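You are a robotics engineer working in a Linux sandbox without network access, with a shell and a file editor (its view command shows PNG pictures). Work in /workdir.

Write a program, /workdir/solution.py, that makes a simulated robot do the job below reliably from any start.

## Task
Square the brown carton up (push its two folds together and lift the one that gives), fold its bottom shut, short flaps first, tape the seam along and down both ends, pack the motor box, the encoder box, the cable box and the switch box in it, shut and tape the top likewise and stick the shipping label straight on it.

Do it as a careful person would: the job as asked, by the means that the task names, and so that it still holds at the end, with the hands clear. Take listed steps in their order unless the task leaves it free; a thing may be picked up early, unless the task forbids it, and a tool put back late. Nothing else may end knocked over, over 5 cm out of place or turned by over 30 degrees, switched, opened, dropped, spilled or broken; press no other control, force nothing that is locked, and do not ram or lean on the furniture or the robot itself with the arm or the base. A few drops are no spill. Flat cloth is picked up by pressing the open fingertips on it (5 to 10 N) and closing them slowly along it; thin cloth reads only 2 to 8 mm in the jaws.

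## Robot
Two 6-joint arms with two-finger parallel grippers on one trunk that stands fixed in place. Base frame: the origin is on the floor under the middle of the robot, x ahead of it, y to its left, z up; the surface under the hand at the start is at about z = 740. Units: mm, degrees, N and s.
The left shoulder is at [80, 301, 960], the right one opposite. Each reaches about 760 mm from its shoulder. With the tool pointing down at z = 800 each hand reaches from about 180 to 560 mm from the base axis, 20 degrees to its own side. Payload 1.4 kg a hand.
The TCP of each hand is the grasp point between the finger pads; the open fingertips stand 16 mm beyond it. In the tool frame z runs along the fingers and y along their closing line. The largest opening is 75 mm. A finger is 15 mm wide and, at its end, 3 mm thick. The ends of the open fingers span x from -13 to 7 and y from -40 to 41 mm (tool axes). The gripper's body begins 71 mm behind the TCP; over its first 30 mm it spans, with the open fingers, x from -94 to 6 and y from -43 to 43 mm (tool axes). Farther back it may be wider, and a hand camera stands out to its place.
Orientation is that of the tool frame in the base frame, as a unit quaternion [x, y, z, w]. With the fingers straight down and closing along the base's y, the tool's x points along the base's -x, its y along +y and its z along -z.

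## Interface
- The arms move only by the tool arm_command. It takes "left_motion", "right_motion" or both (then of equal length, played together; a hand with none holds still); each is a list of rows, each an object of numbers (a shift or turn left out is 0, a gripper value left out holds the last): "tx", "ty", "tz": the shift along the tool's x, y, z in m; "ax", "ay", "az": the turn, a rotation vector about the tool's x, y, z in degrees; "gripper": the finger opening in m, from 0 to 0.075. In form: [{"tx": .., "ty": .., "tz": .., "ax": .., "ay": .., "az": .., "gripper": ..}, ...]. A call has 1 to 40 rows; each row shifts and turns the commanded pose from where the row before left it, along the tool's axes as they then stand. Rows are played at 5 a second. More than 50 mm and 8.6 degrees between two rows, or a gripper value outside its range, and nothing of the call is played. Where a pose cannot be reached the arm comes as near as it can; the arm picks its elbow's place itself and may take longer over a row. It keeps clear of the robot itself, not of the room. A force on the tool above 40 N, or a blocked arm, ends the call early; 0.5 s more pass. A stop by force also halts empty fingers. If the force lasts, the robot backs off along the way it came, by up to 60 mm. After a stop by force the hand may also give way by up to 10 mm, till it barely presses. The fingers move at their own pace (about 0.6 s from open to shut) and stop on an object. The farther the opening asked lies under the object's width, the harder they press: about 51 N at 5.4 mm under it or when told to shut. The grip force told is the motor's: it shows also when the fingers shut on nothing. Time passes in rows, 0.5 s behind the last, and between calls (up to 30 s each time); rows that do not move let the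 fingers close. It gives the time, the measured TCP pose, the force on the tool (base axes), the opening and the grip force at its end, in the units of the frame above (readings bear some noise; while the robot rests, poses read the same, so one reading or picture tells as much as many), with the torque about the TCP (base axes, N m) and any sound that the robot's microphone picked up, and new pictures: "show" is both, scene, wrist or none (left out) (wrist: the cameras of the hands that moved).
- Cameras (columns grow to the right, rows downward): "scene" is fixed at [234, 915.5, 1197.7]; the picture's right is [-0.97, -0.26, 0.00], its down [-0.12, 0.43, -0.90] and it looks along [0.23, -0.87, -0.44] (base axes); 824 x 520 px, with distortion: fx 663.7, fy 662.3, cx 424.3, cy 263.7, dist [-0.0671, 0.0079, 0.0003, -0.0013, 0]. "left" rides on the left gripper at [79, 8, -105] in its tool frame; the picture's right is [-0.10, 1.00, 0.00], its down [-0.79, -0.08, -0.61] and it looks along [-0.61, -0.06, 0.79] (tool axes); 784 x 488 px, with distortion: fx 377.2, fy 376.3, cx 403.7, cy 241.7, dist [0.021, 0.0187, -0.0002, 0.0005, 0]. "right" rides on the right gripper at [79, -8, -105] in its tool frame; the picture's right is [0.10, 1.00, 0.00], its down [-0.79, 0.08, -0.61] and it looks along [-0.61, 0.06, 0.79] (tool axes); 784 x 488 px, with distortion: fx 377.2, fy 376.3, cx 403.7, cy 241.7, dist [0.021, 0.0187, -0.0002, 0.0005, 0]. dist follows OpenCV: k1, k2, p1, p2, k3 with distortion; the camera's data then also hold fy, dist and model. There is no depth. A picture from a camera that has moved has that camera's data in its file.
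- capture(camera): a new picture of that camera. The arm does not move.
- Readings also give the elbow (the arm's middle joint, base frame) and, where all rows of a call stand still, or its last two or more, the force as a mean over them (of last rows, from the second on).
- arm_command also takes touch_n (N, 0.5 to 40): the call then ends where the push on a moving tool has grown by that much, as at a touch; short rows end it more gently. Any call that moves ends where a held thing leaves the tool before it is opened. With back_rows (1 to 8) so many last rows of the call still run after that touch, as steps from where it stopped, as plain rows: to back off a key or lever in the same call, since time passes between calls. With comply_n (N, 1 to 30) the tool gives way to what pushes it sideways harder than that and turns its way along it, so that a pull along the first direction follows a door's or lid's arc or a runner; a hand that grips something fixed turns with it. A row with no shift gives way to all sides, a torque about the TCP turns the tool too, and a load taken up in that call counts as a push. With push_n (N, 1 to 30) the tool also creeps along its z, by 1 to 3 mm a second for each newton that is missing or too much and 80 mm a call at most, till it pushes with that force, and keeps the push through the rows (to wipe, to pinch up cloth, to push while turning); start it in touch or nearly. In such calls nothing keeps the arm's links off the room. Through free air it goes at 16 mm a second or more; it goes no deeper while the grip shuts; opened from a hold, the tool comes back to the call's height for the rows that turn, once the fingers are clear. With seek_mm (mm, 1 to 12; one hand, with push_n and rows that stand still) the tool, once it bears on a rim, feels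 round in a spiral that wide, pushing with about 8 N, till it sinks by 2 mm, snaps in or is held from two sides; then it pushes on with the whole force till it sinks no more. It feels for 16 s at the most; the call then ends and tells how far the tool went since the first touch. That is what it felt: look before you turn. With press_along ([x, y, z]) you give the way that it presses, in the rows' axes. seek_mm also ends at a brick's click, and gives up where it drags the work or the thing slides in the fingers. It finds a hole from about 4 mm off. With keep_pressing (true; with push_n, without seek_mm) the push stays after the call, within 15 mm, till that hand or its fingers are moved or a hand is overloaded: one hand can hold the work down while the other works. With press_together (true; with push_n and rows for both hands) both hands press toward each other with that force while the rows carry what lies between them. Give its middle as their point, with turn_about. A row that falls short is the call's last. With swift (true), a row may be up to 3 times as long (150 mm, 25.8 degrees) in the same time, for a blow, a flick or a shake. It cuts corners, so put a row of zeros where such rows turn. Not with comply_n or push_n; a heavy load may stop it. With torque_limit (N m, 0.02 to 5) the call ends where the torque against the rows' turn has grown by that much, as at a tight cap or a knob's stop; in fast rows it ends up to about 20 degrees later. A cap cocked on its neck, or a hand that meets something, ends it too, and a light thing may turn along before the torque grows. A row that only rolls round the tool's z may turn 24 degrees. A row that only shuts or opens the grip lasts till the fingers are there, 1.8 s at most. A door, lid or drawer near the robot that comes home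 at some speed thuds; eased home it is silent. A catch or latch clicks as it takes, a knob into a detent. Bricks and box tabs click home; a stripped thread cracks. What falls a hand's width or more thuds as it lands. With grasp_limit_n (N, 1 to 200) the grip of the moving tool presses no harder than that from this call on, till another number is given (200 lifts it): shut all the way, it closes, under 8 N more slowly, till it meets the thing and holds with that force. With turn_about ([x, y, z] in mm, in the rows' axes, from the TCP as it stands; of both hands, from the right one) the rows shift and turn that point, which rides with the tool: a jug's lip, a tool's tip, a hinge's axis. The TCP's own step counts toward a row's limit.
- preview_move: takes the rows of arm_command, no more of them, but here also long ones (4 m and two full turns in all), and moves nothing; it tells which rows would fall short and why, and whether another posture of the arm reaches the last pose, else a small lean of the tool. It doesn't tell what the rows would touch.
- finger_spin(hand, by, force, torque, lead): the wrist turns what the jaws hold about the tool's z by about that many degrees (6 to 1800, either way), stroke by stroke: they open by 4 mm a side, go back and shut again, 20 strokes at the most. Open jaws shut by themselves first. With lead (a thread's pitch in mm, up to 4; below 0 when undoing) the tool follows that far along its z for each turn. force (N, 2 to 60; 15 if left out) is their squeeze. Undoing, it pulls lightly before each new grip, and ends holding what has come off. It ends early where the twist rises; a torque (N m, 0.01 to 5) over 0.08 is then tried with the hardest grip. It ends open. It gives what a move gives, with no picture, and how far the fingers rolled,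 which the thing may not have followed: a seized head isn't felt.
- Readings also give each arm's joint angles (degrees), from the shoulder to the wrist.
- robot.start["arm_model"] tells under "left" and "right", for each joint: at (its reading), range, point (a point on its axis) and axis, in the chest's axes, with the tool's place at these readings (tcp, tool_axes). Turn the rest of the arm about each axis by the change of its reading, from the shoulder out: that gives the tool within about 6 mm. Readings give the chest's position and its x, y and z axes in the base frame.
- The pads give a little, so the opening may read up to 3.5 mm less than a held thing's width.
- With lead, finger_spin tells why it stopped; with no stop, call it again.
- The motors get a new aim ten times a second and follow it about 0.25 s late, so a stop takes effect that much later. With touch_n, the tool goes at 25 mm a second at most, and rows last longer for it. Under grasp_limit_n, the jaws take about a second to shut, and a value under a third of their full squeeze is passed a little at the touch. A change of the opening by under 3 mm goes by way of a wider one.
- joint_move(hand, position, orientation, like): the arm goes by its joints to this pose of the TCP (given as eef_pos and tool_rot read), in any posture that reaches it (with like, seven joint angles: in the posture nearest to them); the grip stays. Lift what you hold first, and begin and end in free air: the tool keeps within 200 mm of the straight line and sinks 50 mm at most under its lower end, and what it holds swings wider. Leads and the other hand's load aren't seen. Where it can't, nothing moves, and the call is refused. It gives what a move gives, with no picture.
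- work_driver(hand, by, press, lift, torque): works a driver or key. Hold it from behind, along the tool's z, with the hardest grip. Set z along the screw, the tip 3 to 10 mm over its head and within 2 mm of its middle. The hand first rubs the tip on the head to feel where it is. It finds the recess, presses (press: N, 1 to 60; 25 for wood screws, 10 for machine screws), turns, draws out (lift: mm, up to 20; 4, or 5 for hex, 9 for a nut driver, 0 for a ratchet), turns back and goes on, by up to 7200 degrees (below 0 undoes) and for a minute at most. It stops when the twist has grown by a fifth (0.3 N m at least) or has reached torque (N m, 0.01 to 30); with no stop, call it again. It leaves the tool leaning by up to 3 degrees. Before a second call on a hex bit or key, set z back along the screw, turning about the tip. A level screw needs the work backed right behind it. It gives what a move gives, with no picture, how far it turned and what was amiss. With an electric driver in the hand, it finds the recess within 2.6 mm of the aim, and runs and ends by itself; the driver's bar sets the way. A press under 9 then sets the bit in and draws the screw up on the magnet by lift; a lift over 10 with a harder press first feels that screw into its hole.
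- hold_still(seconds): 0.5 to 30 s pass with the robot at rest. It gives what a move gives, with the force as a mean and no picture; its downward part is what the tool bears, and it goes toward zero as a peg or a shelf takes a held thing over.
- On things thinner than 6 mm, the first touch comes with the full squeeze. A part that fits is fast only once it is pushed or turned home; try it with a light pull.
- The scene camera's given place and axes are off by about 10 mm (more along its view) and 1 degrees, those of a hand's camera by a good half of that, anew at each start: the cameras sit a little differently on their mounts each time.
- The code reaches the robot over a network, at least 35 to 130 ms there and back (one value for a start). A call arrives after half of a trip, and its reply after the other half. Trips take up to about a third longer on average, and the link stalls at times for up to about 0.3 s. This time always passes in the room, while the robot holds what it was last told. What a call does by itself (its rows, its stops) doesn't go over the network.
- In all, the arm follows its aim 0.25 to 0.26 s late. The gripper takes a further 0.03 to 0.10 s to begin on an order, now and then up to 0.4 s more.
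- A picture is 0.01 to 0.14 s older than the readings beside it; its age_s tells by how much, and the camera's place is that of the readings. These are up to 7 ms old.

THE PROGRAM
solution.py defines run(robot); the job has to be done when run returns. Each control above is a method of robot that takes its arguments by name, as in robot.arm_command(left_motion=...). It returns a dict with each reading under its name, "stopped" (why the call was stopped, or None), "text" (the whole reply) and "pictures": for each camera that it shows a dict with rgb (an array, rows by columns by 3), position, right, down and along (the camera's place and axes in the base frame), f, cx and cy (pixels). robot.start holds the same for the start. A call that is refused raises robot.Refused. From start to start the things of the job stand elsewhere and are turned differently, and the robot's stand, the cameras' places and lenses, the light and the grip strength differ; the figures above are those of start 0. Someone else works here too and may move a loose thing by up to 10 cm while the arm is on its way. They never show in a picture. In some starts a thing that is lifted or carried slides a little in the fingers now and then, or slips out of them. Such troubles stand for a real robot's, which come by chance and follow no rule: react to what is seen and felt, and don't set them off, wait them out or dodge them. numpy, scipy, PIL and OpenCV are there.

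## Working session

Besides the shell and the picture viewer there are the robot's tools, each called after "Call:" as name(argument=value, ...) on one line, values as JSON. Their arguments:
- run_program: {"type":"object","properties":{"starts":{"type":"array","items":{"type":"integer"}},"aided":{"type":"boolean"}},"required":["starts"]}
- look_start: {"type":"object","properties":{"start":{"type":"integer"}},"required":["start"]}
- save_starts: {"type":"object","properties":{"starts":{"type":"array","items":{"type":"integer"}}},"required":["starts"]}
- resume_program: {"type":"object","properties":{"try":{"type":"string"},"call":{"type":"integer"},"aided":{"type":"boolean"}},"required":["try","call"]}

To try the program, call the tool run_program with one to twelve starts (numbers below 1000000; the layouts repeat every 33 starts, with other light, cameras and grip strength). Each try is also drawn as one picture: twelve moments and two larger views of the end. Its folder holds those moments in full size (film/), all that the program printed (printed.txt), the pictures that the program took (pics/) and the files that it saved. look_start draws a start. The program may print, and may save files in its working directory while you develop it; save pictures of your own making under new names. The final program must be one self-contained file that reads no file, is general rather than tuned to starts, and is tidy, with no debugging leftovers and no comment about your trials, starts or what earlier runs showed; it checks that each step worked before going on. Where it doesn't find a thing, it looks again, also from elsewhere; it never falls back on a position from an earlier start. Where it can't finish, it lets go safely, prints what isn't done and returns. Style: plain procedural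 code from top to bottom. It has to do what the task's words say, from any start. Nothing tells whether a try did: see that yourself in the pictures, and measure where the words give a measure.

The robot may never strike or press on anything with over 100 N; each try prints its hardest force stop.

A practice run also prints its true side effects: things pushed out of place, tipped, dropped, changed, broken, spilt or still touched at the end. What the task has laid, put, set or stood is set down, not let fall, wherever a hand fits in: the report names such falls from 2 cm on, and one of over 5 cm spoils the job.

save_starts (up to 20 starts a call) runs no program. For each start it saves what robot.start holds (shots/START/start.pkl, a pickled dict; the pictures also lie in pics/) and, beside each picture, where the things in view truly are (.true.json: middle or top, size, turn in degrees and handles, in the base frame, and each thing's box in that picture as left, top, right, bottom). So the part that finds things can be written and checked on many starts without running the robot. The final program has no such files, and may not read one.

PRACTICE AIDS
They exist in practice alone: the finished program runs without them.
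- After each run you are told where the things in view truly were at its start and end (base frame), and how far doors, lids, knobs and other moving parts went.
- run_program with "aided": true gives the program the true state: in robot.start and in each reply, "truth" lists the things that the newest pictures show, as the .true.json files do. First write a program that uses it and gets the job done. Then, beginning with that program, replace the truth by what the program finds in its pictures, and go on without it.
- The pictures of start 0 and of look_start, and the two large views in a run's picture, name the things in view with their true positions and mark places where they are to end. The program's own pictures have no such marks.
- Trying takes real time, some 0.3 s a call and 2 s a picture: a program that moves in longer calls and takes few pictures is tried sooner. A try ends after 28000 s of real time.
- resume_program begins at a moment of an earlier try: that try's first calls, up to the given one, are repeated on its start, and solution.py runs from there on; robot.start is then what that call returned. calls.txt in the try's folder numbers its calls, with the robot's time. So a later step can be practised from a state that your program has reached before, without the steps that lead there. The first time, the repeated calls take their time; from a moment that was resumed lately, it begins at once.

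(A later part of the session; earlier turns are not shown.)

Call:
run_program(starts=[114,115,116,117,118,119,120,121,122,123,124,125], aided=false)

```text
start 114: the program ran to its end; ended at 873 s after 465 calls; force stops 0; side effects: none; picture: runs/114_start114/film.png
truly, at the start (base frame, mm): brown carton middle [417.0, 80.0, 742.0], turned -96.0 degrees; motor box middle [267.0, 330.0, 760.0], turned 105.0 degrees; brown carton inside top [372.0, 84.0, 828.0], turned -96.0 degrees; encoder box middle [370.0, 295.0, 757.0], turned 80.0 degrees; cable box middle [698.0, 312.0, 754.0], turned -172.0 degrees; switch box middle [468.0, 389.0, 755.0], turned 143.0 degrees; shipping label middle [689.0, -316.0, 815.0], turned -117.0 degrees; brown carton back bottom flap middle [307.0, -81.0, 752.0], turned to 0.0 degrees (shut 90.0, open 0.0); brown carton right bottom flap middle [308.0, -116.0, 745.0], turned to -0.0 degrees (shut 90.0, open 0.0); brown carton left bottom flap middle [331.0, 123.0, 749.0], turned to 0.0 degrees (shut 90.0, open 0.0); brown carton front bottom flap middle [323.0, 89.0, 742.0], turned to 0.0 degrees (shut 90.0, open 0.0); brown carton back wall middle [400.0, -90.0, 752.0], turned to 178.0 degrees (shut 90.0, open 0.0); brown carton left wall middle [420.0, 114.0, 749.0], turned to 2.0 degrees (shut 90.0, open 0.0); brown carton back top flap middle [494.0, -99.0, 752.0], turned to 0.0 degrees (shut 90.0, open 0.0); brown carton left top flap middle [510.0, 106.0, 749.0], turned to 0.0 degrees (shut 90.0, open 0.0); tennis ball middle [281.0, 508.0, 777.0], turned -83.0 degrees
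truly, at the end (base frame, mm): brown carton middle [492.0, 23.0, 792.0], turned -92.0 degrees; shipping label middle [359.0, 21.0, 845.0], turned -2.0 degrees; red tape gun middle [365.0, -313.0, 769.0], turned 15.0 degrees; tennis ball middle [281.0, 508.0, 777.0], turned -83.0 degrees; brown carton left top flap middle [409.0, 101.0, 837.0], turned to 92.3 degrees (shut 90.0, open 0.0); brown carton left wall middle [409.0, 144.0, 792.0], turned to 87.7 degrees (shut 90.0, open 0.0); white dish middle [281.0, 508.0, 751.0], turned -83.0 degrees; brown carton right wall middle [401.0, -99.0, 792.0], turned to 87.7 degrees (shut 90.0, open 0.0); brown carton right top flap middle [401.0, -56.0, 839.0], turned to 89.9 degrees (shut 90.0, open 0.0); brown carton back top flap middle [361.0, 21.0, 843.0], turned to 90.1 degrees (shut 90.0, open 0.0); brown carton left bottom flap middle [409.0, 101.0, 745.0], turned to 89.7 degrees (shut 90.0, open 0.0); brown carton back wall middle [318.0, 22.0, 792.0], turned to 92.3 degrees (shut 90.0, open 0.0); brown carton front top flap middle [449.0, 25.0, 843.0], turned to 90.1 degrees (shut 90.0, open 0.0); brown carton right bottom flap middle [401.0, -56.0, 745.0], turned to 89.7 degrees (shut 90.0, open 0.0); brown carton back bottom flap middle [361.0, 21.0, 742.0], turned to 90.0 degrees (shut 90.0, open 0.0)
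truly, parts that move: brown carton back bottom flap turns from 90 (shut) to 0 (open) degrees: 0 at the start, 0 to 90.4 on the way, 90 at the end; brown carton right bottom flap turns from 90 (shut) to 0 (open) degrees: -0 at the start, -0 to 155.4 on the way, 89.7 at the end; brown carton left bottom flap turns from 90 (shut) to 0 (open) degrees: 0 at the start, 0 to 158.2 on the way, 89.7 at the end; brown carton front bottom flap turns from 90 (shut) to 0 (open) degrees: 0 at the start, 0 to 90.4 on the way, 90 at the end; brown carton back wall turns from 90 (shut) to 0 (open) degrees: 178 at the start, 45 to 178 on the way, 92.3 at the end; brown carton left wall turns from 90 (shut) to 0 (open) degrees: 2 at the start, 2 to 135 on the way, 87.7 at the end; brown carton back top flap turns from 90 (shut) to 0 (open) degrees: 0 at the start, -2.3 to 90.6 on the way, 90.1 at the end; brown carton left top flap turns from 90 (shut) to 0 (open) degrees: 0 at the start, 0 to 155.2 on the way, 92.3 at the end
The carton is packed, taped and labelled.

start 115: the program ran to its end; ended at 730 s after 453 calls; force stops 1, the hardest at 40 N; side effects: none; picture: runs/114_start115/film.png
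truly, at the start (base frame, mm): brown carton middle [426.0, 119.0, 742.0], turned -84.0 degrees; motor box middle [394.0, 357.0, 760.0], turned 22.0 degrees; brown carton inside top [381.0, 114.0, 828.0], turned -84.0 degrees; encoder box middle [650.0, 477.0, 757.0], turned 119.0 degrees; cable box middle [638.0, 320.0, 754.0], turned -173.0 degrees; switch box middle [751.0, 454.0, 755.0], turned -69.0 degrees; shipping label middle [661.0, -305.0, 815.0], turned -95.0 degrees; brown carton back bottom flap middle [349.0, -60.0, 752.0], turned to 0.0 degrees (shut 90.0, open 0.0); brown carton right bottom flap middle [357.0, -94.0, 745.0], turned to -0.0 degrees (shut 90.0, open 0.0); brown carton front bottom flap middle [332.0, 109.0, 742.0], turned to 0.0 degrees (shut 90.0, open 0.0); brown carton back wall middle [443.0, -50.0, 752.0], turned to 178.0 degrees (shut 90.0, open 0.0); brown carton left bottom flap middle [333.0, 145.0, 749.0], turned to 0.0 degrees (shut 90.0, open 0.0); brown carton right wall middle [446.0, -85.0, 745.0], turned to 2.0 degrees (shut 90.0, open 0.0); blue shorts middle [76.0, 693.0, 766.0], its own corners (two of the hem, then the upper outer ends) [[126.0, 678.0, 741.0], [44.0, 648.0, 741.0], [33.0, 705.0, 761.0], [41.0, 724.0, 741.0]], the middle of its top edge [-6.0, 673.0, 759.0], 28% lying open; brown carton left wall middle [422.0, 154.0, 749.0], turned to 2.0 degrees (shut 90.0, open 0.0); tennis ball middle [437.0, 510.0, 777.0], turned -83.0 degrees
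truly, at the end (base frame, mm): brown carton middle [477.0, 22.0, 792.0], turned -92.0 degrees; motor box middle [349.0, -20.0, 767.0], turned -90.0 degrees; cable box middle [360.0, -32.0, 801.0], turned 88.0 degrees; switch box middle [432.0, 341.0, 762.0], turned -71.0 degrees; shipping label middle [661.0, -305.0, 815.0], turned -95.0 degrees; brown carton left top flap middle [393.0, 143.0, 882.0], turned to -0.0 degrees (shut 90.0, open 0.0); brown carton right top flap middle [387.0, -100.0, 882.0], turned to 0.5 degrees (shut 90.0, open 0.0); red tape gun middle [445.0, -399.0, 769.0], turned 53.0 degrees; brown carton left wall middle [393.0, 143.0, 792.0], turned to 87.9 degrees (shut 90.0, open 0.0); brown carton back top flap middle [302.0, 21.0, 886.0], turned to -1.5 degrees (shut 90.0, open 0.0); brown carton right wall middle [386.0, -101.0, 792.0], turned to 87.9 degrees (shut 90.0, open 0.0); tennis ball middle [437.0, 510.0, 777.0], turned -83.0 degrees; white dish middle [437.0, 510.0, 751.0], turned -83.0 degrees; brown carton left bottom flap middle [393.0, 100.0, 746.0], turned to 89.9 degrees (shut 90.0, open 0.0); brown carton front top flap middle [477.0, 22.0, 886.0], turned to -0.1 degrees (shut 90.0, open 0.0); brown carton back wall middle [303.0, 21.0, 792.0], turned to 92.1 degrees (shut 90.0, open 0.0)
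truly, parts that move: brown carton back bottom flap turns from 90 (shut) to 0 (open) degrees: 0 at the start, 0 to 90.4 on the way, 90.2 at the end; brown carton right bottom flap turns from 90 (shut) to 0 (open) degrees: -0 at the start, -0 to 155.4 on the way, 89.9 at the end; brown carton front bottom flap turns from 90 (shut) to 0 (open) degrees: 0 at the start, 0 to 90.4 on the way, 90.2 at the end; brown carton back wall turns from 90 (shut) to 0 (open) degrees: 178 at the start, 45 to 178 on the way, 92.1 at the end; brown carton left bottom flap turns from 90 (shut) to 0 (open) degrees: 0 at the start, 0 to 154.7 on the way, 89.9 at the end; brown carton right wall turns from 90 (shut) to 0 (open) degrees: 2 at the start, 2 to 135 on the way, 87.9 at the end; brown carton left wall turns from 90 (shut) to 0 (open) degrees: 2 at the start, 2 to 135 on the way, 87.9 at the end; brown carton left top flap turns from 90 (shut) to 0 (open) degrees: 0 at the start, 0 to 0 on the way, -0 at the end
Trouble: a move was stopped: stopped in row 5 (left hand): the force on the tool passed its limit at 40 N (the readings are from after the stop); the commanded pose is now the measured one.
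Trouble: the fingers missed the switch box.
Trouble: the fingers missed the switch box.
Trouble: the fingers missed the switch box.
Trouble: the fingers missed the switch box.
Trouble: the fingers missed the switch box.
Not done: packing the switch box; folding the short top flaps; shutting and taping the top; putting the tape gun back; sliding the carton back; taking the label; laying it on the carton; pressing it down; clearing the hands.

start 116: the program ran to its end; ended at 922 s after 497 calls; force stops 0; side effects: none; picture: runs/114_start116/film.png
truly, at the start (base frame, mm): brown carton middle [270.0, 43.0, 742.0], turned -78.0 degrees; motor box middle [288.0, 220.0, 760.0], turned 5.0 degrees; brown carton inside top [226.0, 34.0, 828.0], turned -78.0 degrees; encoder box middle [421.0, 314.0, 757.0], turned -60.0 degrees; cable box middle [481.0, 41.0, 754.0], turned -8.0 degrees; switch box middle [537.0, 201.0, 755.0], turned 78.0 degrees; shipping label middle [546.0, -375.0, 815.0], turned -71.0 degrees; brown carton back wall middle [304.0, -124.0, 752.0], turned to 178.0 degrees (shut 90.0, open 0.0); brown carton back bottom flap middle [212.0, -143.0, 752.0], turned to 0.0 degrees (shut 90.0, open 0.0); brown carton left wall middle [263.0, 77.0, 749.0], turned to 2.0 degrees (shut 90.0, open 0.0); brown carton front bottom flap middle [178.0, 24.0, 742.0], turned to 0.0 degrees (shut 90.0, open 0.0); brown carton left bottom flap middle [175.0, 59.0, 749.0], turned to 0.0 degrees (shut 90.0, open 0.0); brown carton right wall middle [311.0, -158.0, 745.0], turned to 2.0 degrees (shut 90.0, open 0.0); brown carton back top flap middle [396.0, -105.0, 752.0], turned to 0.0 degrees (shut 90.0, open 0.0); brown carton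 front top flap middle [362.0, 61.0, 742.0], turned to 0.0 degrees (shut 90.0, open 0.0); brown carton right bottom flap middle [223.0, -176.0, 745.0], turned to -0.0 degrees (shut 90.0, open 0.0)
truly, at the end (base frame, mm): brown carton middle [492.0, 24.0, 792.0], turned -92.0 degrees; shipping label middle [362.0, 22.0, 845.0], turned -2.0 degrees; tennis ball middle [279.0, 375.0, 777.0], turned -99.0 degrees; red tape gun middle [306.0, -402.0, 769.0], turned 17.0 degrees; white dish middle [279.0, 375.0, 751.0], turned -99.0 degrees; brown carton left top flap middle [409.0, 102.0, 839.0], turned to 90.8 degrees (shut 90.0, open 0.0); brown carton left wall middle [408.0, 146.0, 792.0], turned to 87.8 degrees (shut 90.0, open 0.0); brown carton right wall middle [401.0, -98.0, 792.0], turned to 87.8 degrees (shut 90.0, open 0.0); brown carton right top flap middle [401.0, -55.0, 839.0], turned to 89.9 degrees (shut 90.0, open 0.0); brown carton back top flap middle [361.0, 22.0, 843.0], turned to 90.1 degrees (shut 90.0, open 0.0); label feeder middle [571.0, -367.0, 777.0], turned -71.0 degrees; brown carton back wall middle [318.0, 23.0, 792.0], turned to 92.2 degrees (shut 90.0, open 0.0); brown carton front top flap middle [449.0, 26.0, 843.0], turned to 90.1 degrees (shut 90.0, open 0.0); brown carton back bottom flap middle [361.0, 22.0, 742.0], turned to 90.0 degrees (shut 90.0, open 0.0)
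truly, parts that move: brown carton back wall turns from 90 (shut) to 0 (open) degrees: 178 at the start, 45 to 178 on the way, 92.2 at the end; brown carton back bottom flap turns from 90 (shut) to 0 (open) degrees: 0 at the start, -0.4 to 90.4 on the way, 90 at the end; brown carton left wall turns from 90 (shut) to 0 (open) degrees: 2 at the start, 2 to 135 on the way, 87.8 at the end; brown carton front bottom flap turns from 90 (shut) to 0 (open) degrees: 0 at the start, 0 to 90.4 on the way, 90.2 at the end; brown carton left bottom flap turns from 90 (shut) to 0 (open) degrees: 0 at the start, 0 to 154.3 on the way, 89.7 at the end; brown carton right wall turns from 90 (shut) to 0 (open) degrees: 2 at the start, 2 to 135 on the way, 87.8 at the end; brown carton back top flap turns from 90 (shut) to 0 (open) degrees: 0 at the start, -1.5 to 90.5 on the way, 90.1 at the end; brown carton front top flap turns from 90 (shut) to 0 (open) degrees: 0 at the start, -1.4 to 90.3 on the way, 90.1 at the end
The carton is packed, taped and labelled.

start 117: the program ran to its end; ended at 916 s after 478 calls; force stops 0; side effects: none; picture: runs/114_start117/film.png
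truly, at the start (base frame, mm): brown carton middle [361.0, -2.0, 742.0], turned -60.0 degrees; motor box middle [443.0, 234.0, 760.0], turned -151.0 degrees; brown carton inside top [323.0, -24.0, 828.0], turned -60.0 degrees; encoder box middle [590.0, 137.0, 757.0], turned 171.0 degrees; cable box middle [601.0, 227.0, 754.0], turned -19.0 degrees; switch box middle [641.0, 449.0, 755.0], turned -29.0 degrees; shipping label middle [660.0, -328.0, 815.0], turned -120.0 degrees; brown carton back bottom flap middle [364.0, -196.0, 752.0], turned to 0.0 degrees (shut 90.0, open 0.0); brown carton front bottom flap middle [280.0, -49.0, 742.0], turned to 0.0 degrees (shut 90.0, open 0.0); brown carton left bottom flap middle [266.0, -16.0, 749.0], turned to 0.0 degrees (shut 90.0, open 0.0); brown carton back wall middle [446.0, -150.0, 752.0], turned to 178.0 degrees (shut 90.0, open 0.0); brown carton right bottom flap middle [385.0, -225.0, 745.0], turned to -0.0 degrees (shut 90.0, open 0.0); brown carton left wall middle [344.0, 28.0, 749.0], turned to 2.0 degrees (shut 90.0, open 0.0); tennis ball middle [461.0, 443.0, 777.0], turned -79.0 degrees; brown carton back top flap middle [527.0, -104.0, 752.0], turned to 0.0 degrees (shut 90.0, open 0.0); brown carton front top flap middle [443.0, 44.0, 742.0], turned to 0.0 degrees (shut 90.0, open 0.0)
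truly, at the end (base frame, mm): brown carton middle [493.0, 24.0, 792.0], turned -92.0 degrees; shipping label middle [360.0, 18.0, 845.0], turned -2.0 degrees; red tape gun middle [411.0, -372.0, 769.0], turned 14.0 degrees; brown carton left top flap middle [410.0, 102.0, 839.0], turned to 90.1 degrees (shut 90.0, open 0.0); brown carton left wall middle [410.0, 145.0, 792.0], turned to 87.8 degrees (shut 90.0, open 0.0); tennis ball middle [461.0, 443.0, 777.0], turned -79.0 degrees; brown carton right wall middle [402.0, -98.0, 792.0], turned to 87.8 degrees (shut 90.0, open 0.0); brown carton right top flap middle [402.0, -55.0, 839.0], turned to 89.9 degrees (shut 90.0, open 0.0); white dish middle [461.0, 443.0, 751.0], turned -79.0 degrees; brown carton back top flap middle [362.0, 22.0, 843.0], turned to 90.0 degrees (shut 90.0, open 0.0); brown carton back wall middle [319.0, 24.0, 792.0], turned to 92.2 degrees (shut 90.0, open 0.0); brown carton front top flap middle [450.0, 25.0, 843.0], turned to 90.1 degrees (shut 90.0, open 0.0); brown carton back bottom flap middle [362.0, 22.0, 742.0], turned to 90.0 degrees (shut 90.0, open 0.0)
truly, parts that move: brown carton back bottom flap turns from 90 (shut) to 0 (open) degrees: 0 at the start, 0 to 90.4 on the way, 90 at the end; brown carton front bottom flap turns from 90 (shut) to 0 (open) degrees: 0 at the start, 0 to 90.4 on the way, 90 at the end; brown carton left bottom flap turns from 90 (shut) to 0 (open) degrees: 0 at the start, 0 to 156.7 on the way, 89.7 at the end; brown carton back wall turns from 90 (shut) to 0 (open) degrees: 178 at the start, 45 to 178 on the way, 92.2 at the end; brown carton right bottom flap turns from 90 (shut) to 0 (open) degrees: -0 at the start, -0 to 158.6 on the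 way, 89.7 at the end; brown carton left wall turns from 90 (shut) to 0 (open) degrees: 2 at the start, 2 to 135 on the way, 87.8 at the end; brown carton back top flap turns from 90 (shut) to 0 (open) degrees: 0 at the start, -1.5 to 90.4 on the way, 90 at the end; brown carton front top flap turns from 90 (shut) to 0 (open) degrees: 0 at the start, -0.9 to 90.3 on the way, 90.1 at the end
The carton is packed, taped and labelled.

start 118: the program ran to its end; ended at 891 s after 488 calls; force stops 0; side effects: none; picture: runs/114_start118/film.png
truly, at the start (base frame, mm): brown carton middle [358.0, 5.0, 742.0], turned -90.0 degrees; motor box middle [221.0, 200.0, 760.0], turned -45.0 degrees; brown carton inside top [313.0, 5.0, 828.0], turned -90.0 degrees; encoder box middle [467.0, 250.0, 757.0], turned 100.0 degrees; cable box middle [523.0, 363.0, 754.0], turned -163.0 degrees; switch box middle [254.0, 326.0, 755.0], turned -60.0 degrees; shipping label middle [629.0, -349.0, 815.0], turned -78.0 degrees; brown carton back wall middle [357.0, -165.0, 752.0], turned to 178.0 degrees (shut 90.0, open 0.0); brown carton back bottom flap middle [264.0, -164.0, 752.0], turned to 0.0 degrees (shut 90.0, open 0.0); brown carton right wall middle [357.0, -200.0, 745.0], turned to 2.0 degrees (shut 90.0, open 0.0); brown carton right bottom flap middle [267.0, -199.0, 745.0], turned to -0.0 degrees (shut 90.0, open 0.0); brown carton front bottom flap middle [264.0, 6.0, 742.0], turned to 0.0 degrees (shut 90.0, open 0.0); brown carton back top flap middle [451.0, -165.0, 752.0], turned to 0.0 degrees (shut 90.0, open 0.0); brown carton left wall middle [358.0, 41.0, 749.0], turned to 2.0 degrees (shut 90.0, open 0.0); brown carton left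 bottom flap middle [268.0, 41.0, 749.0], turned to 0.0 degrees (shut 90.0, open 0.0); brown carton front top flap middle [452.0, 5.0, 742.0], turned to 0.0 degrees (shut 90.0, open 0.0)
truly, at the end (base frame, mm): brown carton middle [482.0, 23.0, 792.0], turned -92.0 degrees; shipping label middle [353.0, 20.0, 845.0], turned -3.0 degrees; red tape gun middle [360.0, -364.0, 769.0], turned 0.0 degrees; tennis ball middle [293.0, 484.0, 777.0], turned -115.0 degrees; brown carton left top flap middle [399.0, 101.0, 838.0], turned to 91.0 degrees (shut 90.0, open 0.0); brown carton left wall middle [399.0, 144.0, 792.0], turned to 87.9 degrees (shut 90.0, open 0.0); white dish middle [293.0, 484.0, 751.0], turned -115.0 degrees; brown carton right wall middle [391.0, -99.0, 792.0], turned to 87.9 degrees (shut 90.0, open 0.0); brown carton right top flap middle [391.0, -56.0, 839.0], turned to 89.9 degrees (shut 90.0, open 0.0); brown carton back top flap middle [351.0, 21.0, 843.0], turned to 90.1 degrees (shut 90.0, open 0.0); brown carton front top flap middle [439.0, 24.0, 843.0], turned to 90.1 degrees (shut 90.0, open 0.0); brown carton back wall middle [308.0, 22.0, 792.0], turned to 92.1 degrees (shut 90.0, open 0.0); brown carton back bottom flap middle [351.0, 21.0, 742.0], turned to 90.0 degrees (shut 90.0, open 0.0)
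truly, parts that move: brown carton back wall turns from 90 (shut) to 0 (open) degrees: 178 at the start, 45 to 178 on the way, 92.1 at the end; brown carton back bottom flap turns from 90 (shut) to 0 (open) degrees: 0 at the start, 0 to 90.4 on the way, 90 at the end; brown carton right wall turns from 90 (shut) to 0 (open) degrees: 2 at the start, 2 to 135 on the way, 87.9 at the end; brown carton right bottom flap turns from 90 (shut) to 0 (open) degrees: -0 at the start, -0 to 154 on the way, 89.7 at the end; brown carton front bottom flap turns from 90 (shut) to 0 (open) degrees: 0 at the start, 0 to 90.4 on the way, 90 at the end; brown carton back top flap turns from 90 (shut) to 0 (open) degrees: 0 at the start, -1.5 to 90.5 on the way, 90.1 at the end; brown carton left wall turns from 90 (shut) to 0 (open) degrees: 2 at the start, 2 to 135 on the way, 87.9 at the end; brown carton left bottom flap turns from 90 (shut) to 0 (open) degrees: 0 at the start, 0 to 155.8 on the way, 89.7 at the end
Trouble: a move was stopped: stopped in row 16 (left hand): the arm was blocked (hand on something outside); the commanded pose is now the measured one.
The carton is packed, taped and labelled.

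start 119: the program ran to its end; ended at 890 s after 472 calls; force stops 0; side effects: none; picture: runs/114_start119/film.png
truly, at the start (base frame, mm): brown carton middle [487.0, 9.0, 742.0], turned -81.0 degrees; motor box middle [364.0, 247.0, 760.0], turned 96.0 degrees; brown carton inside top [443.0, 2.0, 828.0], turned -81.0 degrees; encoder box middle [668.0, 386.0, 757.0], turned -119.0 degrees; cable box middle [640.0, 262.0, 754.0], turned -174.0 degrees; switch box middle [460.0, 190.0, 755.0], turned 19.0 degrees; shipping label middle [739.0, -400.0, 815.0], turned -112.0 degrees; brown carton back bottom flap middle [420.0, -174.0, 752.0], turned to 0.0 degrees (shut 90.0, open 0.0); blue shorts middle [126.0, 593.0, 766.0], its own corners (two of the hem, then the upper outer ends) [[176.0, 578.0, 741.0], [94.0, 547.0, 741.0], [83.0, 605.0, 761.0], [91.0, 624.0, 741.0]], the middle of its top edge [44.0, 573.0, 759.0], 28% lying open; brown carton right bottom flap middle [429.0, -208.0, 745.0], turned to -0.0 degrees (shut 90.0, open 0.0); brown carton front bottom flap middle [394.0, -6.0, 742.0], turned to 0.0 degrees (shut 90.0, open 0.0); brown carton left bottom flap middle [392.0, 30.0, 749.0], turned to 0.0 degrees (shut 90.0, open 0.0); tennis ball middle [492.0, 500.0, 777.0], turned -117.0 degrees; brown carton back wall middle [512.0, -159.0, 752.0], turned to 178.0 degrees (shut 90.0, open 0.0); white dish middle [492.0, 500.0, 751.0], turned -117.0 degrees; brown carton right wall middle [518.0, -194.0, 745.0], turned to 2.0 degrees (shut 90.0, open 0.0)
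truly, at the end (base frame, mm): brown carton middle [510.0, 20.0, 792.0], turned -93.0 degrees; shipping label middle [382.0, 21.0, 845.0], turned -7.0 degrees; brown carton left top flap middle [429.0, 100.0, 837.0], turned to 92.3 degrees (shut 90.0, open 0.0); brown carton left wall middle [430.0, 143.0, 792.0], turned to 87.8 degrees (shut 90.0, open 0.0); brown carton right wall middle [417.0, -100.0, 792.0], turned to 87.8 degrees (shut 90.0, open 0.0); brown carton right top flap middle [418.0, -57.0, 839.0], turned to 89.9 degrees (shut 90.0, open 0.0); red tape gun middle [506.0, -412.0, 769.0], turned 8.0 degrees; tennis ball middle [492.0, 500.0, 777.0], turned -117.0 degrees; brown carton back top flap middle [380.0, 21.0, 843.0], turned to 90.1 degrees (shut 90.0, open 0.0); white dish middle [492.0, 500.0, 751.0], turned -117.0 degrees; brown carton back wall middle [337.0, 23.0, 792.0], turned to 92.2 degrees (shut 90.0, open 0.0); brown carton left bottom flap middle [429.0, 100.0, 745.0], turned to 89.7 degrees (shut 90.0, open 0.0); brown carton front top flap middle [467.0, 22.0, 843.0], turned to 90.1 degrees (shut 90.0, open 0.0); blue shorts middle [126.0, 593.0, 766.0], its own corners (two of the hem, then the upper outer ends) [[176.0, 578.0, 741.0], [94.0, 547.0, 741.0], [83.0, 605.0, 761.0], [91.0, 624.0, 741.0]], the middle of its top edge [44.0, 573.0, 759.0], 28% lying open; brown carton back bottom flap middle [380.0, 21.0, 742.0], turned to 90.0 degrees (shut 90.0, open 0.0)
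truly, parts that move: brown carton back bottom flap turns from 90 (shut) to 0 (open) degrees: 0 at the start, 0 to 90.4 on the way, 90 at the end; brown carton right bottom flap turns from 90 (shut) to 0 (open) degrees: -0 at the start, -0 to 156.5 on the way, 89.7 at the end; brown carton front bottom flap turns from 90 (shut) to 0 (open) degrees: 0 at the start, 0 to 90.5 on the way, 90 at the end; brown carton left bottom flap turns from 90 (shut) to 0 (open) degrees: 0 at the start, 0 to 157.7 on the way, 89.7 at the end; brown carton back wall turns from 90 (shut) to 0 (open) degrees: 178 at the start, 45 to 178 on the way, 92.2 at the end; brown carton right wall turns from 90 (shut) to 0 (open) degrees: 2 at the start, 2 to 135 on the way, 87.8 at the end; brown carton back top flap turns from 90 (shut) to 0 (open) degrees: 0 at the start, -1.7 to 90.6 on the way, 90.1 at the end; brown carton right top flap turns from 90 (shut) to 0 (open) degrees: -0 at the start, -0.1 to 105.6 on the way, 89.9 at the end
The carton is packed, taped and labelled.

start 120: the program ran to its end; ended at 897 s after 490 calls; force stops 0; side effects: none; picture: runs/114_start120/film.png
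truly, at the start (base frame, mm): brown carton middle [467.0, 118.0, 742.0], turned -90.0 degrees; motor box middle [305.0, 279.0, 760.0], turned -170.0 degrees; brown carton inside top [422.0, 118.0, 828.0], turned -90.0 degrees; encoder box middle [437.0, 309.0, 757.0], turned -113.0 degrees; cable box middle [525.0, 335.0, 754.0], turned -89.0 degrees; switch box middle [614.0, 353.0, 755.0], turned -18.0 degrees; shipping label middle [629.0, -349.0, 815.0], turned -78.0 degrees; tennis ball middle [375.0, 482.0, 777.0], turned -88.0 degrees; brown carton back bottom flap middle [374.0, -52.0, 752.0], turned to 0.0 degrees (shut 90.0, open 0.0); brown carton right bottom flap middle [378.0, -87.0, 745.0], turned to -0.0 degrees (shut 90.0, open 0.0); white dish middle [375.0, 482.0, 751.0], turned -88.0 degrees; brown carton front bottom flap middle [373.0, 118.0, 742.0], turned to 0.0 degrees (shut 90.0, open 0.0); brown carton back wall middle [468.0, -52.0, 752.0], turned to 178.0 degrees (shut 90.0, open 0.0); brown carton left bottom flap middle [377.0, 153.0, 749.0], turned to 0.0 degrees (shut 90.0, open 0.0); brown carton right wall middle [468.0, -87.0, 745.0], turned to 2.0 degrees (shut 90.0, open 0.0); brown carton left wall middle [467.0, 153.0, 749.0], turned to 2.0 degrees (shut 90.0, open 0.0)
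truly, at the end (base frame, mm): brown carton middle [510.0, 23.0, 792.0], turned -91.0 degrees; shipping label middle [384.0, 16.0, 845.0], turned 4.0 degrees; red tape gun middle [390.0, -318.0, 769.0], turned 8.0 degrees; tennis ball middle [375.0, 482.0, 777.0], turned -88.0 degrees; brown carton left top flap middle [427.0, 101.0, 839.0], turned to 89.9 degrees (shut 90.0, open 0.0); brown carton left wall middle [426.0, 144.0, 792.0], turned to 87.7 degrees (shut 90.0, open 0.0); white dish middle [375.0, 482.0, 751.0], turned -88.0 degrees; brown carton right wall middle [420.0, -99.0, 792.0], turned to 87.7 degrees (shut 90.0, open 0.0); brown carton right top flap middle [420.0, -56.0, 839.0], turned to 89.9 degrees (shut 90.0, open 0.0); brown carton back top flap middle [380.0, 20.0, 843.0], turned to 90.0 degrees (shut 90.0, open 0.0); brown carton back wall middle [337.0, 21.0, 792.0], turned to 92.3 degrees (shut 90.0, open 0.0); brown carton left bottom flap middle [427.0, 101.0, 745.0], turned to 89.7 degrees (shut 90.0, open 0.0); brown carton front top flap middle [467.0, 25.0, 843.0], turned to 90.1 degrees (shut 90.0, open 0.0); brown carton back bottom flap middle [380.0, 20.0, 742.0], turned to 90.0 degrees (shut 90.0, open 0.0)
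truly, parts that move: brown carton back bottom flap turns from 90 (shut) to 0 (open) degrees: 0 at the start, 0 to 90.4 on the way, 90 at the end; brown carton right bottom flap turns from 90 (shut) to 0 (open) degrees: -0 at the start, -0 to 155 on the way, 89.7 at the end; brown carton front bottom flap turns from 90 (shut) to 0 (open) degrees: 0 at the start, 0 to 90.4 on the way, 90 at the end; brown carton back wall turns from 90 (shut) to 0 (open) degrees: 178 at the start, 45 to 178 on the way, 92.3 at the end; brown carton left bottom flap turns from 90 (shut) to 0 (open) degrees: 0 at the start, 0 to 154.8 on the way, 89.7 at the end; brown carton right wall turns from 90 (shut) to 0 (open) degrees: 2 at the start, 2 to 135 on the way, 87.7 at the end; brown carton left wall turns from 90 (shut) to 0 (open) degrees: 2 at the start, 2 to 135 on the way, 87.7 at the end; brown carton left top flap turns from 90 (shut) to 0 (open) degrees: 0 at the start, 0 to 149.9 on the way, 89.9 at the end
The carton is packed, taped and labelled.

start 121: the program ran to its end; ended at 441 s after 315 calls; force stops 0; side effects: spares carton is still touched; picture: runs/114_start121/film.png
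truly, at the start (base frame, mm): brown carton middle [471.0, 25.0, 742.0], turned -65.0 degrees; motor box middle [447.0, 255.0, 760.0], turned 84.0 degrees; brown carton inside top [430.0, 7.0, 828.0], turned -65.0 degrees; encoder box middle [636.0, 341.0, 757.0], turned -117.0 degrees; cable box middle [677.0, 220.0, 754.0], turned 157.0 degrees; switch box middle [574.0, 216.0, 755.0], turned -78.0 degrees; shipping label middle [738.0, -399.0, 815.0], turned -62.0 degrees; brown carton front bottom flap middle [386.0, -14.0, 742.0], turned to 0.0 degrees (shut 90.0, open 0.0); brown carton left bottom flap middle [375.0, 20.0, 749.0], turned to 0.0 degrees (shut 90.0, open 0.0); blue shorts middle [126.0, 593.0, 766.0], its own corners (two of the hem, then the upper outer ends) [[176.0, 578.0, 741.0], [94.0, 547.0, 741.0], [83.0, 605.0, 761.0], [91.0, 624.0, 741.0]], the middle of its top edge [44.0, 573.0, 759.0], 28% lying open; brown carton back bottom flap middle [456.0, -168.0, 752.0], turned to 0.0 degrees (shut 90.0, open 0.0); brown carton right bottom flap middle [474.0, -199.0, 745.0], turned to -0.0 degrees (shut 90.0, open 0.0); brown carton left wall middle [456.0, 57.0, 749.0], turned to 2.0 degrees (shut 90.0, open 0.0); tennis ball middle [484.0, 468.0, 777.0], turned -88.0 degrees; brown carton back wall middle [542.0, -129.0, 752.0], turned to 178.0 degrees (shut 90.0, open 0.0); white dish middle [484.0, 468.0, 751.0], turned -88.0 degrees
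truly, at the end (base frame, mm): brown carton middle [228.0, -108.0, 842.0], turned -63.0 degrees; brown carton inside top [283.0, -67.0, 911.0], turned -63.0 degrees; encoder box middle [636.0, 341.0, 757.0], turned -117.0 degrees; cable box middle [677.0, 220.0, 754.0], turned 157.0 degrees; shipping label middle [738.0, -399.0, 815.0], turned -62.0 degrees; brown carton right wall middle [353.0, -173.0, 890.0], turned to 90.5 degrees (shut 90.0, open 0.0); brown carton right bottom flap middle [317.0, -136.0, 925.0], turned to 91.6 degrees (shut 90.0, open 0.0); brown carton front bottom flap middle [194.0, -108.0, 929.0], turned to 0.5 degrees (shut 90.0, open 0.0); brown carton right top flap middle [386.0, -173.0, 806.0], turned to 0.5 degrees (shut 90.0, open 0.0); brown carton back bottom flap middle [335.0, -25.0, 985.0], turned to 0.2 degrees (shut 90.0, open 0.0); brown carton back wall middle [370.0, -24.0, 898.0], turned to 89.5 degrees (shut 90.0, open 0.0); brown carton left wall middle [245.0, 41.0, 849.0], turned to 90.5 degrees (shut 90.0, open 0.0); brown carton left bottom flap middle [248.0, 3.0, 899.0], turned to 91.4 degrees (shut 90.0, open 0.0); red tape gun middle [496.0, -418.0, 769.0], turned 53.0 degrees; brown carton front top flap middle [262.0, -108.0, 754.0], turned to -1.3 degrees (shut 90.0, open 0.0); brown carton left top flap middle [278.0, 42.0, 765.0], turned to -0.2 degrees (shut 90.0, open 0.0)
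truly, parts that move: brown carton front bottom flap turns from 90 (shut) to 0 (open) degrees: 0 at the start, 0 to 0.6 on the way, 0.5 at the end; brown carton left bottom flap turns from 90 (shut) to 0 (open) degrees: 0 at the start, 0 to 154.5 on the way, 91.4 at the end; brown carton back bottom flap turns from 90 (shut) to 0 (open) degrees: 0 at the start, 0 to 0.2 on the way, 0.2 at the end; brown carton right bottom flap turns from 90 (shut) to 0 (open) degrees: -0 at the start, -0 to 154.7 on the way, 91.6 at the end; brown carton left wall turns from 90 (shut) to 0 (open) degrees: 2 at the start, 2 to 135 on the way, 90.5 at the end; brown carton back wall turns from 90 (shut) to 0 (open) degrees: 178 at the start, 45 to 178 on the way, 89.5 at the end; brown carton left top flap turns from 90 (shut) to 0 (open) degrees: 0 at the start, -0.3 to 0 on the way, -0.2 at the end; brown carton front top flap turns from 90 (shut) to 0 (open) degrees: 0 at the start, -1.5 to 0.1 on the way, -1.3 at the end
Trouble: the carton is not half shut at the bottom.
Trouble: the carton is not half shut at the bottom or shut at the bottom.
Trouble: the carton is not half shut at the bottom or shut at the bottom.
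Trouble: the carton is not half shut at the bottom or shut at the bottom.
Trouble: the carton is not half shut at the bottom or shut at the bottom.
Trouble: the carton is not half shut at the bottom or shut at the bottom.
Not done: shutting and taping the bottom; sliding the carton back; turning it upright; packing the motor box; packing the encoder box; packing the cable box; packing the switch box; folding the short top flaps; shutting and taping the top; putting the tape gun back; sliding the carton back; taking the label; laying it on the carton; pressing it down; clearing the hands.

start 122: the program ran to its end; ended at 943 s after 495 calls; force stops 0; side effects: none; picture: runs/114_start122/film.png
truly, at the start (base frame, mm): brown carton middle [462.0, -75.0, 742.0], turned -129.0 degrees; motor box middle [296.0, 283.0, 760.0], turned -160.0 degrees; brown carton inside top [427.0, -47.0, 828.0], turned -129.0 degrees; encoder box middle [436.0, 169.0, 757.0], turned 157.0 degrees; cable box middle [413.0, 280.0, 754.0], turned 124.0 degrees; switch box middle [576.0, 335.0, 755.0], turned -81.0 degrees; shipping label middle [659.0, -389.0, 815.0], turned -107.0 degrees; brown carton back bottom flap middle [282.0, -147.0, 752.0], turned to 0.0 degrees (shut 90.0, open 0.0); brown carton right bottom flap middle [263.0, -177.0, 745.0], turned to -0.0 degrees (shut 90.0, open 0.0); brown carton back wall middle [354.0, -207.0, 752.0], turned to 178.0 degrees (shut 90.0, open 0.0); brown carton front bottom flap middle [389.0, -16.0, 742.0], turned to 0.0 degrees (shut 90.0, open 0.0); brown carton back top flap middle [427.0, -266.0, 752.0], turned to 0.0 degrees (shut 90.0, open 0.0); brown carton left bottom flap middle [415.0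, 9.0, 749.0], turned to 0.0 degrees (shut 90.0, open 0.0); brown carton left wall middle [484.0, -48.0, 749.0], turned to 2.0 degrees (shut 90.0, open 0.0); brown carton front top flap middle [535.0, -135.0, 742.0], turned to 0.0 degrees (shut 90.0, open 0.0); brown carton left top flap middle [554.0, -105.0, 749.0], turned to 0.0 degrees (shut 90.0, open 0.0)
truly, at the end (base frame, mm): brown carton middle [494.0, 25.0, 792.0], turned -90.0 degrees; shipping label middle [368.0, 27.0, 845.0], turned -3.0 degrees; tennis ball middle [398.0, 454.0, 777.0], turned -81.0 degrees; red tape gun middle [430.0, -421.0, 769.0], turned 13.0 degrees; brown carton left top flap middle [410.0, 101.0, 838.0], turned to 92.0 degrees (shut 90.0, open 0.0); brown carton left wall middle [408.0, 144.0, 792.0], turned to 87.8 degrees (shut 90.0, open 0.0); white dish middle [398.0, 454.0, 751.0], turned -81.0 degrees; brown carton right wall middle [407.0, -99.0, 792.0], turned to 87.8 degrees (shut 90.0, open 0.0); brown carton right top flap middle [406.0, -56.0, 839.0], turned to 89.9 degrees (shut 90.0, open 0.0); brown carton back top flap middle [364.0, 19.0, 843.0], turned to 90.1 degrees (shut 90.0, open 0.0); brown carton left bottom flap middle [410.0, 101.0, 745.0], turned to 89.7 degrees (shut 90.0, open 0.0); brown carton front top flap middle [451.0, 25.0, 843.0], turned to 90.1 degrees (shut 90.0, open 0.0); brown carton back wall middle [321.0, 20.0, 792.0], turned to 92.2 degrees (shut 90.0, open 0.0); brown carton right bottom flap middle [406.0, -56.0, 745.0], turned to 89.7 degrees (shut 90.0, open 0.0)
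truly, parts that move: brown carton back bottom flap turns from 90 (shut) to 0 (open) degrees: 0 at the start, 0 to 90.4 on the way, 90 at the end; brown carton right bottom flap turns from 90 (shut) to 0 (open) degrees: -0 at the start, -0 to 155.2 on the way, 89.7 at the end; brown carton back wall turns from 90 (shut) to 0 (open) degrees: 178 at the start, 45 to 178 on the way, 92.2 at the end; brown carton front bottom flap turns from 90 (shut) to 0 (open) degrees: 0 at the start, 0 to 90.4 on the way, 90 at the end; brown carton back top flap turns from 90 (shut) to 0 (open) degrees: 0 at the start, -2.1 to 90.6 on the way, 90.1 at the end; brown carton left bottom flap turns from 90 (shut) to 0 (open) degrees: 0 at the start, 0 to 155.9 on the way, 89.7 at the end; brown carton left wall turns from 90 (shut) to 0 (open) degrees: 2 at the start, 2 to 135 on the way, 87.8 at the end; brown carton front top flap turns from 90 (shut) to 0 (open) degrees: 0 at the start, -1.4 to 90.3 on the way, 90.1 at the end
Trouble: the label stayed on the feeder.
The carton is packed, taped and labelled.

start 123: the program ran to its end; ended at 951 s after 506 calls; force stops 0; side effects: none; picture: runs/114_start123/film.png
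truly, at the start (base frame, mm): brown carton middle [414.0, 161.0, 742.0], turned -119.0 degrees; motor box middle [212.0, 380.0, 760.0], turned -150.0 degrees; brown carton inside top [375.0, 183.0, 828.0], turned -119.0 degrees; encoder box middle [316.0, 383.0, 757.0], turned -84.0 degrees; cable box middle [473.0, 391.0, 754.0], turned -53.0 degrees; switch box middle [585.0, 413.0, 755.0], turned 72.0 degrees; shipping label middle [627.0, -343.0, 815.0], turned -68.0 degrees; brown carton back wall middle [331.0, 13.0, 752.0], turned to 178.0 degrees (shut 90.0, open 0.0); brown carton back bottom flap middle [249.0, 59.0, 752.0], turned to 0.0 degrees (shut 90.0, open 0.0); brown carton right bottom flap middle [235.0, 26.0, 745.0], turned to -0.0 degrees (shut 90.0, open 0.0); brown carton back top flap middle [413.0, -33.0, 752.0], turned to 0.0 degrees (shut 90.0, open 0.0); tennis ball middle [237.0, 509.0, 777.0], turned -81.0 degrees; white dish middle [237.0, 509.0, 751.0], turned -81.0 degrees; brown carton front bottom flap middle [332.0, 207.0, 742.0], turned to 0.0 degrees (shut 90.0, open 0.0); brown carton left wall middle [431.0, 192.0, 749.0], turned to 2.0 degrees (shut 90.0, open 0.0); brown carton left bottom flap middle [352.0, 236.0, 749.0], turned to 0.0 degrees (shut 90.0, open 0.0)
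truly, at the end (base frame, mm): brown carton middle [493.0, 25.0, 792.0], turned -90.0 degrees; shipping label middle [368.0, 20.0, 845.0], turned 0.0 degrees; red tape gun middle [386.0, -270.0, 769.0], turned 28.0 degrees; tennis ball middle [237.0, 509.0, 777.0], turned -81.0 degrees; brown carton left top flap middle [408.0, 101.0, 839.0], turned to 90.4 degrees (shut 90.0, open 0.0); brown carton left wall middle [407.0, 144.0, 792.0], turned to 88.0 degrees (shut 90.0, open 0.0); white dish middle [237.0, 509.0, 751.0], turned -81.0 degrees; brown carton right wall middle [406.0, -100.0, 792.0], turned to 88.0 degrees (shut 90.0, open 0.0); brown carton right top flap middle [404.0, -57.0, 839.0], turned to 89.9 degrees (shut 90.0, open 0.0); brown carton back top flap middle [363.0, 19.0, 843.0], turned to 90.1 degrees (shut 90.0, open 0.0); brown carton left bottom flap middle [408.0, 101.0, 745.0], turned to 89.7 degrees (shut 90.0, open 0.0); brown carton back wall middle [320.0, 20.0, 792.0], turned to 92.0 degrees (shut 90.0, open 0.0); brown carton front top flap middle [450.0, 25.0, 843.0], turned to 90.1 degrees (shut 90.0, open 0.0); brown carton right bottom flap middle [404.0, -57.0, 745.0], turned to 89.7 degrees (shut 90.0, open 0.0); brown carton back bottom flap middle [363.0, 20.0, 742.0], turned to 90.0 degrees (shut 90.0, open 0.0)
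truly, parts that move: brown carton back wall turns from 90 (shut) to 0 (open) degrees: 178 at the start, 45 to 178 on the way, 92 at the end; brown carton back bottom flap turns from 90 (shut) to 0 (open) degrees: 0 at the start, 0 to 90.4 on the way, 90 at the end; brown carton right bottom flap turns from 90 (shut) to 0 (open) degrees: -0 at the start, -0 to 155.3 on the way, 89.7 at the end; brown carton back top flap turns from 90 (shut) to 0 (open) degrees: 0 at the start, -1.6 to 90.4 on the way, 90.1 at the end; brown carton front bottom flap turns from 90 (shut) to 0 (open) degrees: 0 at the start, 0 to 90.4 on the way, 90 at the end; brown carton left wall turns from 90 (shut) to 0 (open) degrees: 2 at the start, 2 to 135 on the way, 88 at the end; brown carton left bottom flap turns from 90 (shut) to 0 (open) degrees: 0 at the start, 0 to 154.8 on the way, 89.7 at the end; brown carton left top flap turns from 90 (shut) to 0 (open) degrees: 0 at the start, 0 to 152.3 on the way, 90.4 at the end
Trouble: a move was stopped: stopped in row 3 (left hand): the held thing left the tool; the commanded pose is now the measured one.
The carton is packed, taped and labelled.

start 124: the program ran to its end; ended at 913 s after 477 calls; force stops 0; side effects: none; picture: runs/114_start124/film.png
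truly, at the start (base frame, mm): brown carton middle [322.0, 116.0, 742.0], turned -92.0 degrees; motor box middle [238.0, 343.0, 760.0], turned 59.0 degrees; brown carton inside top [277.0, 117.0, 828.0], turned -92.0 degrees; encoder box middle [538.0, 250.0, 757.0], turned 150.0 degrees; cable box middle [633.0, 367.0, 754.0], turned 22.0 degrees; switch box middle [368.0, 315.0, 755.0], turned -167.0 degrees; shipping label middle [641.0, -307.0, 815.0], turned -121.0 degrees; brown carton back wall middle [316.0, -54.0, 752.0], turned to 178.0 degrees (shut 90.0, open 0.0); brown carton back bottom flap middle [223.0, -51.0, 752.0], turned to 0.0 degrees (shut 90.0, open 0.0); brown carton right bottom flap middle [225.0, -86.0, 745.0], turned to -0.0 degrees (shut 90.0, open 0.0); brown carton right wall middle [315.0, -89.0, 745.0], turned to 2.0 degrees (shut 90.0, open 0.0); brown carton back top flap middle [410.0, -57.0, 752.0], turned to 0.0 degrees (shut 90.0, open 0.0); brown carton left bottom flap middle [233.0, 154.0, 749.0], turned to 0.0 degrees (shut 90.0, open 0.0); brown carton left wall middle [323.0, 151.0, 749.0], turned to 2.0 degrees (shut 90.0, open 0.0); brown carton right top flap middle [405.0, -92.0, 745.0], turned to -0.0 degrees (shut 90.0, open 0.0); brown carton front bottom flap middle [228.0, 119.0, 742.0], turned to 0.0 degrees (shut 90.0, open 0.0)
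truly, at the end (base frame, mm): brown carton middle [496.0, 23.0, 792.0], turned -92.0 degrees; shipping label middle [362.0, 22.0, 845.0], turned -3.0 degrees; red tape gun middle [345.0, -298.0, 769.0], turned 3.0 degrees; tennis ball middle [387.0, 463.0, 777.0], turned -114.0 degrees; brown carton left top flap middle [414.0, 102.0, 839.0], turned to 90.6 degrees (shut 90.0, open 0.0); brown carton left wall middle [414.0, 145.0, 792.0], turned to 87.8 degrees (shut 90.0, open 0.0); white dish middle [387.0, 463.0, 751.0], turned -114.0 degrees; brown carton right wall middle [404.0, -98.0, 792.0], turned to 87.8 degrees (shut 90.0, open 0.0); brown carton right top flap middle [404.0, -55.0, 839.0], turned to 89.9 degrees (shut 90.0, open 0.0); brown carton back top flap middle [365.0, 22.0, 843.0], turned to 90.0 degrees (shut 90.0, open 0.0); brown carton left bottom flap middle [414.0, 102.0, 745.0], turned to 89.7 degrees (shut 90.0, open 0.0); brown carton back wall middle [322.0, 24.0, 792.0], turned to 92.2 degrees (shut 90.0, open 0.0); brown carton front top flap middle [453.0, 25.0, 843.0], turned to 90.1 degrees (shut 90.0, open 0.0); brown carton back bottom flap middle [365.0, 22.0, 742.0], turned to 90.0 degrees (shut 90.0, open 0.0)
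truly, parts that move: brown carton back wall turns from 90 (shut) to 0 (open) degrees: 178 at the start, 45 to 178 on the way, 92.2 at the end; brown carton back bottom flap turns from 90 (shut) to 0 (open) degrees: 0 at the start, 0 to 90.4 on the way, 90 at the end; brown carton right bottom flap turns from 90 (shut) to 0 (open) degrees: -0 at the start, -0 to 155.4 on the way, 89.7 at the end; brown carton right wall turns from 90 (shut) to 0 (open) degrees: 2 at the start, 2 to 135 on the way, 87.8 at the end; brown carton back top flap turns from 90 (shut) to 0 (open) degrees: 0 at the start, -1.4 to 90.4 on the way, 90 at the end; brown carton left bottom flap turns from 90 (shut) to 0 (open) degrees: 0 at the start, 0 to 155.9 on the way, 89.7 at the end; brown carton left wall turns from 90 (shut) to 0 (open) degrees: 2 at the start, 2 to 135 on the way, 87.8 at the end; brown carton right top flap turns from 90 (shut) to 0 (open) degrees: -0 at the start, -1.5 to 105.6 on the way, 89.9 at the end
The carton is packed, taped and labelled.

start 125: the program ran to its end; ended at 1128 s after 556 calls; force stops 0; side effects: none; picture: runs/114_start125/film.png
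truly, at the start (base frame, mm): brown carton middle [368.0, 60.0, 742.0], turned -84.0 degrees; motor box middle [414.0, 311.0, 760.0], turned 4.0 degrees; brown carton inside top [324.0, 56.0, 828.0], turned -84.0 degrees; encoder box middle [575.0, 245.0, 757.0], turned -40.0 degrees; cable box middle [546.0, 373.0, 754.0], turned -56.0 degrees; switch box middle [695.0, 241.0, 755.0], turned -117.0 degrees; shipping label middle [677.0, -350.0, 815.0], turned -103.0 degrees; brown carton back bottom flap middle [292.0, -118.0, 752.0], turned to 0.0 degrees (shut 90.0, open 0.0); brown carton left wall middle [365.0, 95.0, 749.0], turned to 2.0 degrees (shut 90.0, open 0.0); brown carton left bottom flap middle [275.0, 86.0, 749.0], turned to 0.0 degrees (shut 90.0, open 0.0); brown carton right bottom flap middle [299.0, -153.0, 745.0], turned to -0.0 degrees (shut 90.0, open 0.0); brown carton front bottom flap middle [275.0, 51.0, 742.0], turned to 0.0 degrees (shut 90.0, open 0.0); brown carton back wall middle [385.0, -109.0, 752.0], turned to 178.0 degrees (shut 90.0, open 0.0); brown carton right wall middle [389.0, -144.0, 745.0], turned to 2.0 degrees (shut 90.0, open 0.0); brown carton left top flap middle [454.0, 104.0, 749.0], turned to 0.0 degrees (shut 90.0, open 0.0); brown carton front top flap middle [462.0, 69.0, 742.0], turned to 0.0 degrees (shut 90.0, open 0.0)
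truly, at the end (base frame, mm): brown carton middle [491.0, 22.0, 792.0], turned -93.0 degrees; shipping label middle [735.0, -336.0, 815.0], turned -74.0 degrees; brown carton left top flap middle [409.0, 101.0, 838.0], turned to 90.9 degrees (shut 90.0, open 0.0); red tape gun middle [444.0, -370.0, 769.0], turned 7.0 degrees; brown carton left wall middle [410.0, 145.0, 792.0], turned to 87.8 degrees (shut 90.0, open 0.0); brown carton right wall middle [398.0, -99.0, 792.0], turned to 87.8 degrees (shut 90.0, open 0.0); brown carton right top flap middle [399.0, -56.0, 839.0], turned to 89.7 degrees (shut 90.0, open 0.0); brown carton back top flap middle [360.0, 22.0, 843.0], turned to 90.0 degrees (shut 90.0, open 0.0); tennis ball middle [475.0, 510.0, 777.0], turned -122.0 degrees; brown carton left bottom flap middle [409.0, 101.0, 745.0], turned to 89.7 degrees (shut 90.0, open 0.0); brown carton back wall middle [317.0, 24.0, 792.0], turned to 92.2 degrees (shut 90.0, open 0.0); white dish middle [475.0, 510.0, 751.0], turned -122.0 degrees; brown carton front top flap middle [448.0, 24.0, 843.0], turned to 89.9 degrees (shut 90.0, open 0.0); brown carton back bottom flap middle [360.0, 22.0, 742.0], turned to 90.0 degrees (shut 90.0, open 0.0); blue shorts middle [76.0, 593.0, 766.0], its own corners (two of the hem, then the upper outer ends) [[126.0, 578.0, 741.0], [44.0, 548.0, 741.0], [33.0, 605.0, 761.0], [41.0, 624.0, 741.0]], the middle of its top edge [-6.0, 573.0, 759.0], 28% lying open
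truly, parts that move: brown carton back bottom flap turns from 90 (shut) to 0 (open) degrees: 0 at the start, 0 to 90.4 on the way, 90 at the end; brown carton left wall turns from 90 (shut) to 0 (open) degrees: 2 at the start, 2 to 135 on the way, 87.8 at the end; brown carton left bottom flap turns from 90 (shut) to 0 (open) degrees: 0 at the start, 0 to 156.9 on the way, 89.7 at the end; brown carton right bottom flap turns from 90 (shut) to 0 (open) degrees: -0 at the start, -0 to 154.3 on the way, 89.7 at the end; brown carton front bottom flap turns from 90 (shut) to 0 (open) degrees: 0 at the start, 0 to 90.4 on the way, 90 at the end; brown carton back wall turns from 90 (shut) to 0 (open) degrees: 178 at the start, 45 to 178 on the way, 92.2 at the end; brown carton right wall turns from 90 (shut) to 0 (open) degrees: 2 at the start, 2 to 135 on the way, 87.8 at the end; brown carton left top flap turns from 90 (shut) to 0 (open) degrees: 0 at the start, 0 to 153.2 on the way, 90.9 at the end
Trouble: the label is not to be seen on the carton.
Trouble: the label is not to be seen on the carton.
Trouble: the label is not to be seen on the carton.
Trouble: the label is not to be seen on the carton.
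Trouble: the label is not to be seen on the carton.
Trouble: the label is not to be seen on the carton.
Not done: pressing it down; clearing the hands.
```

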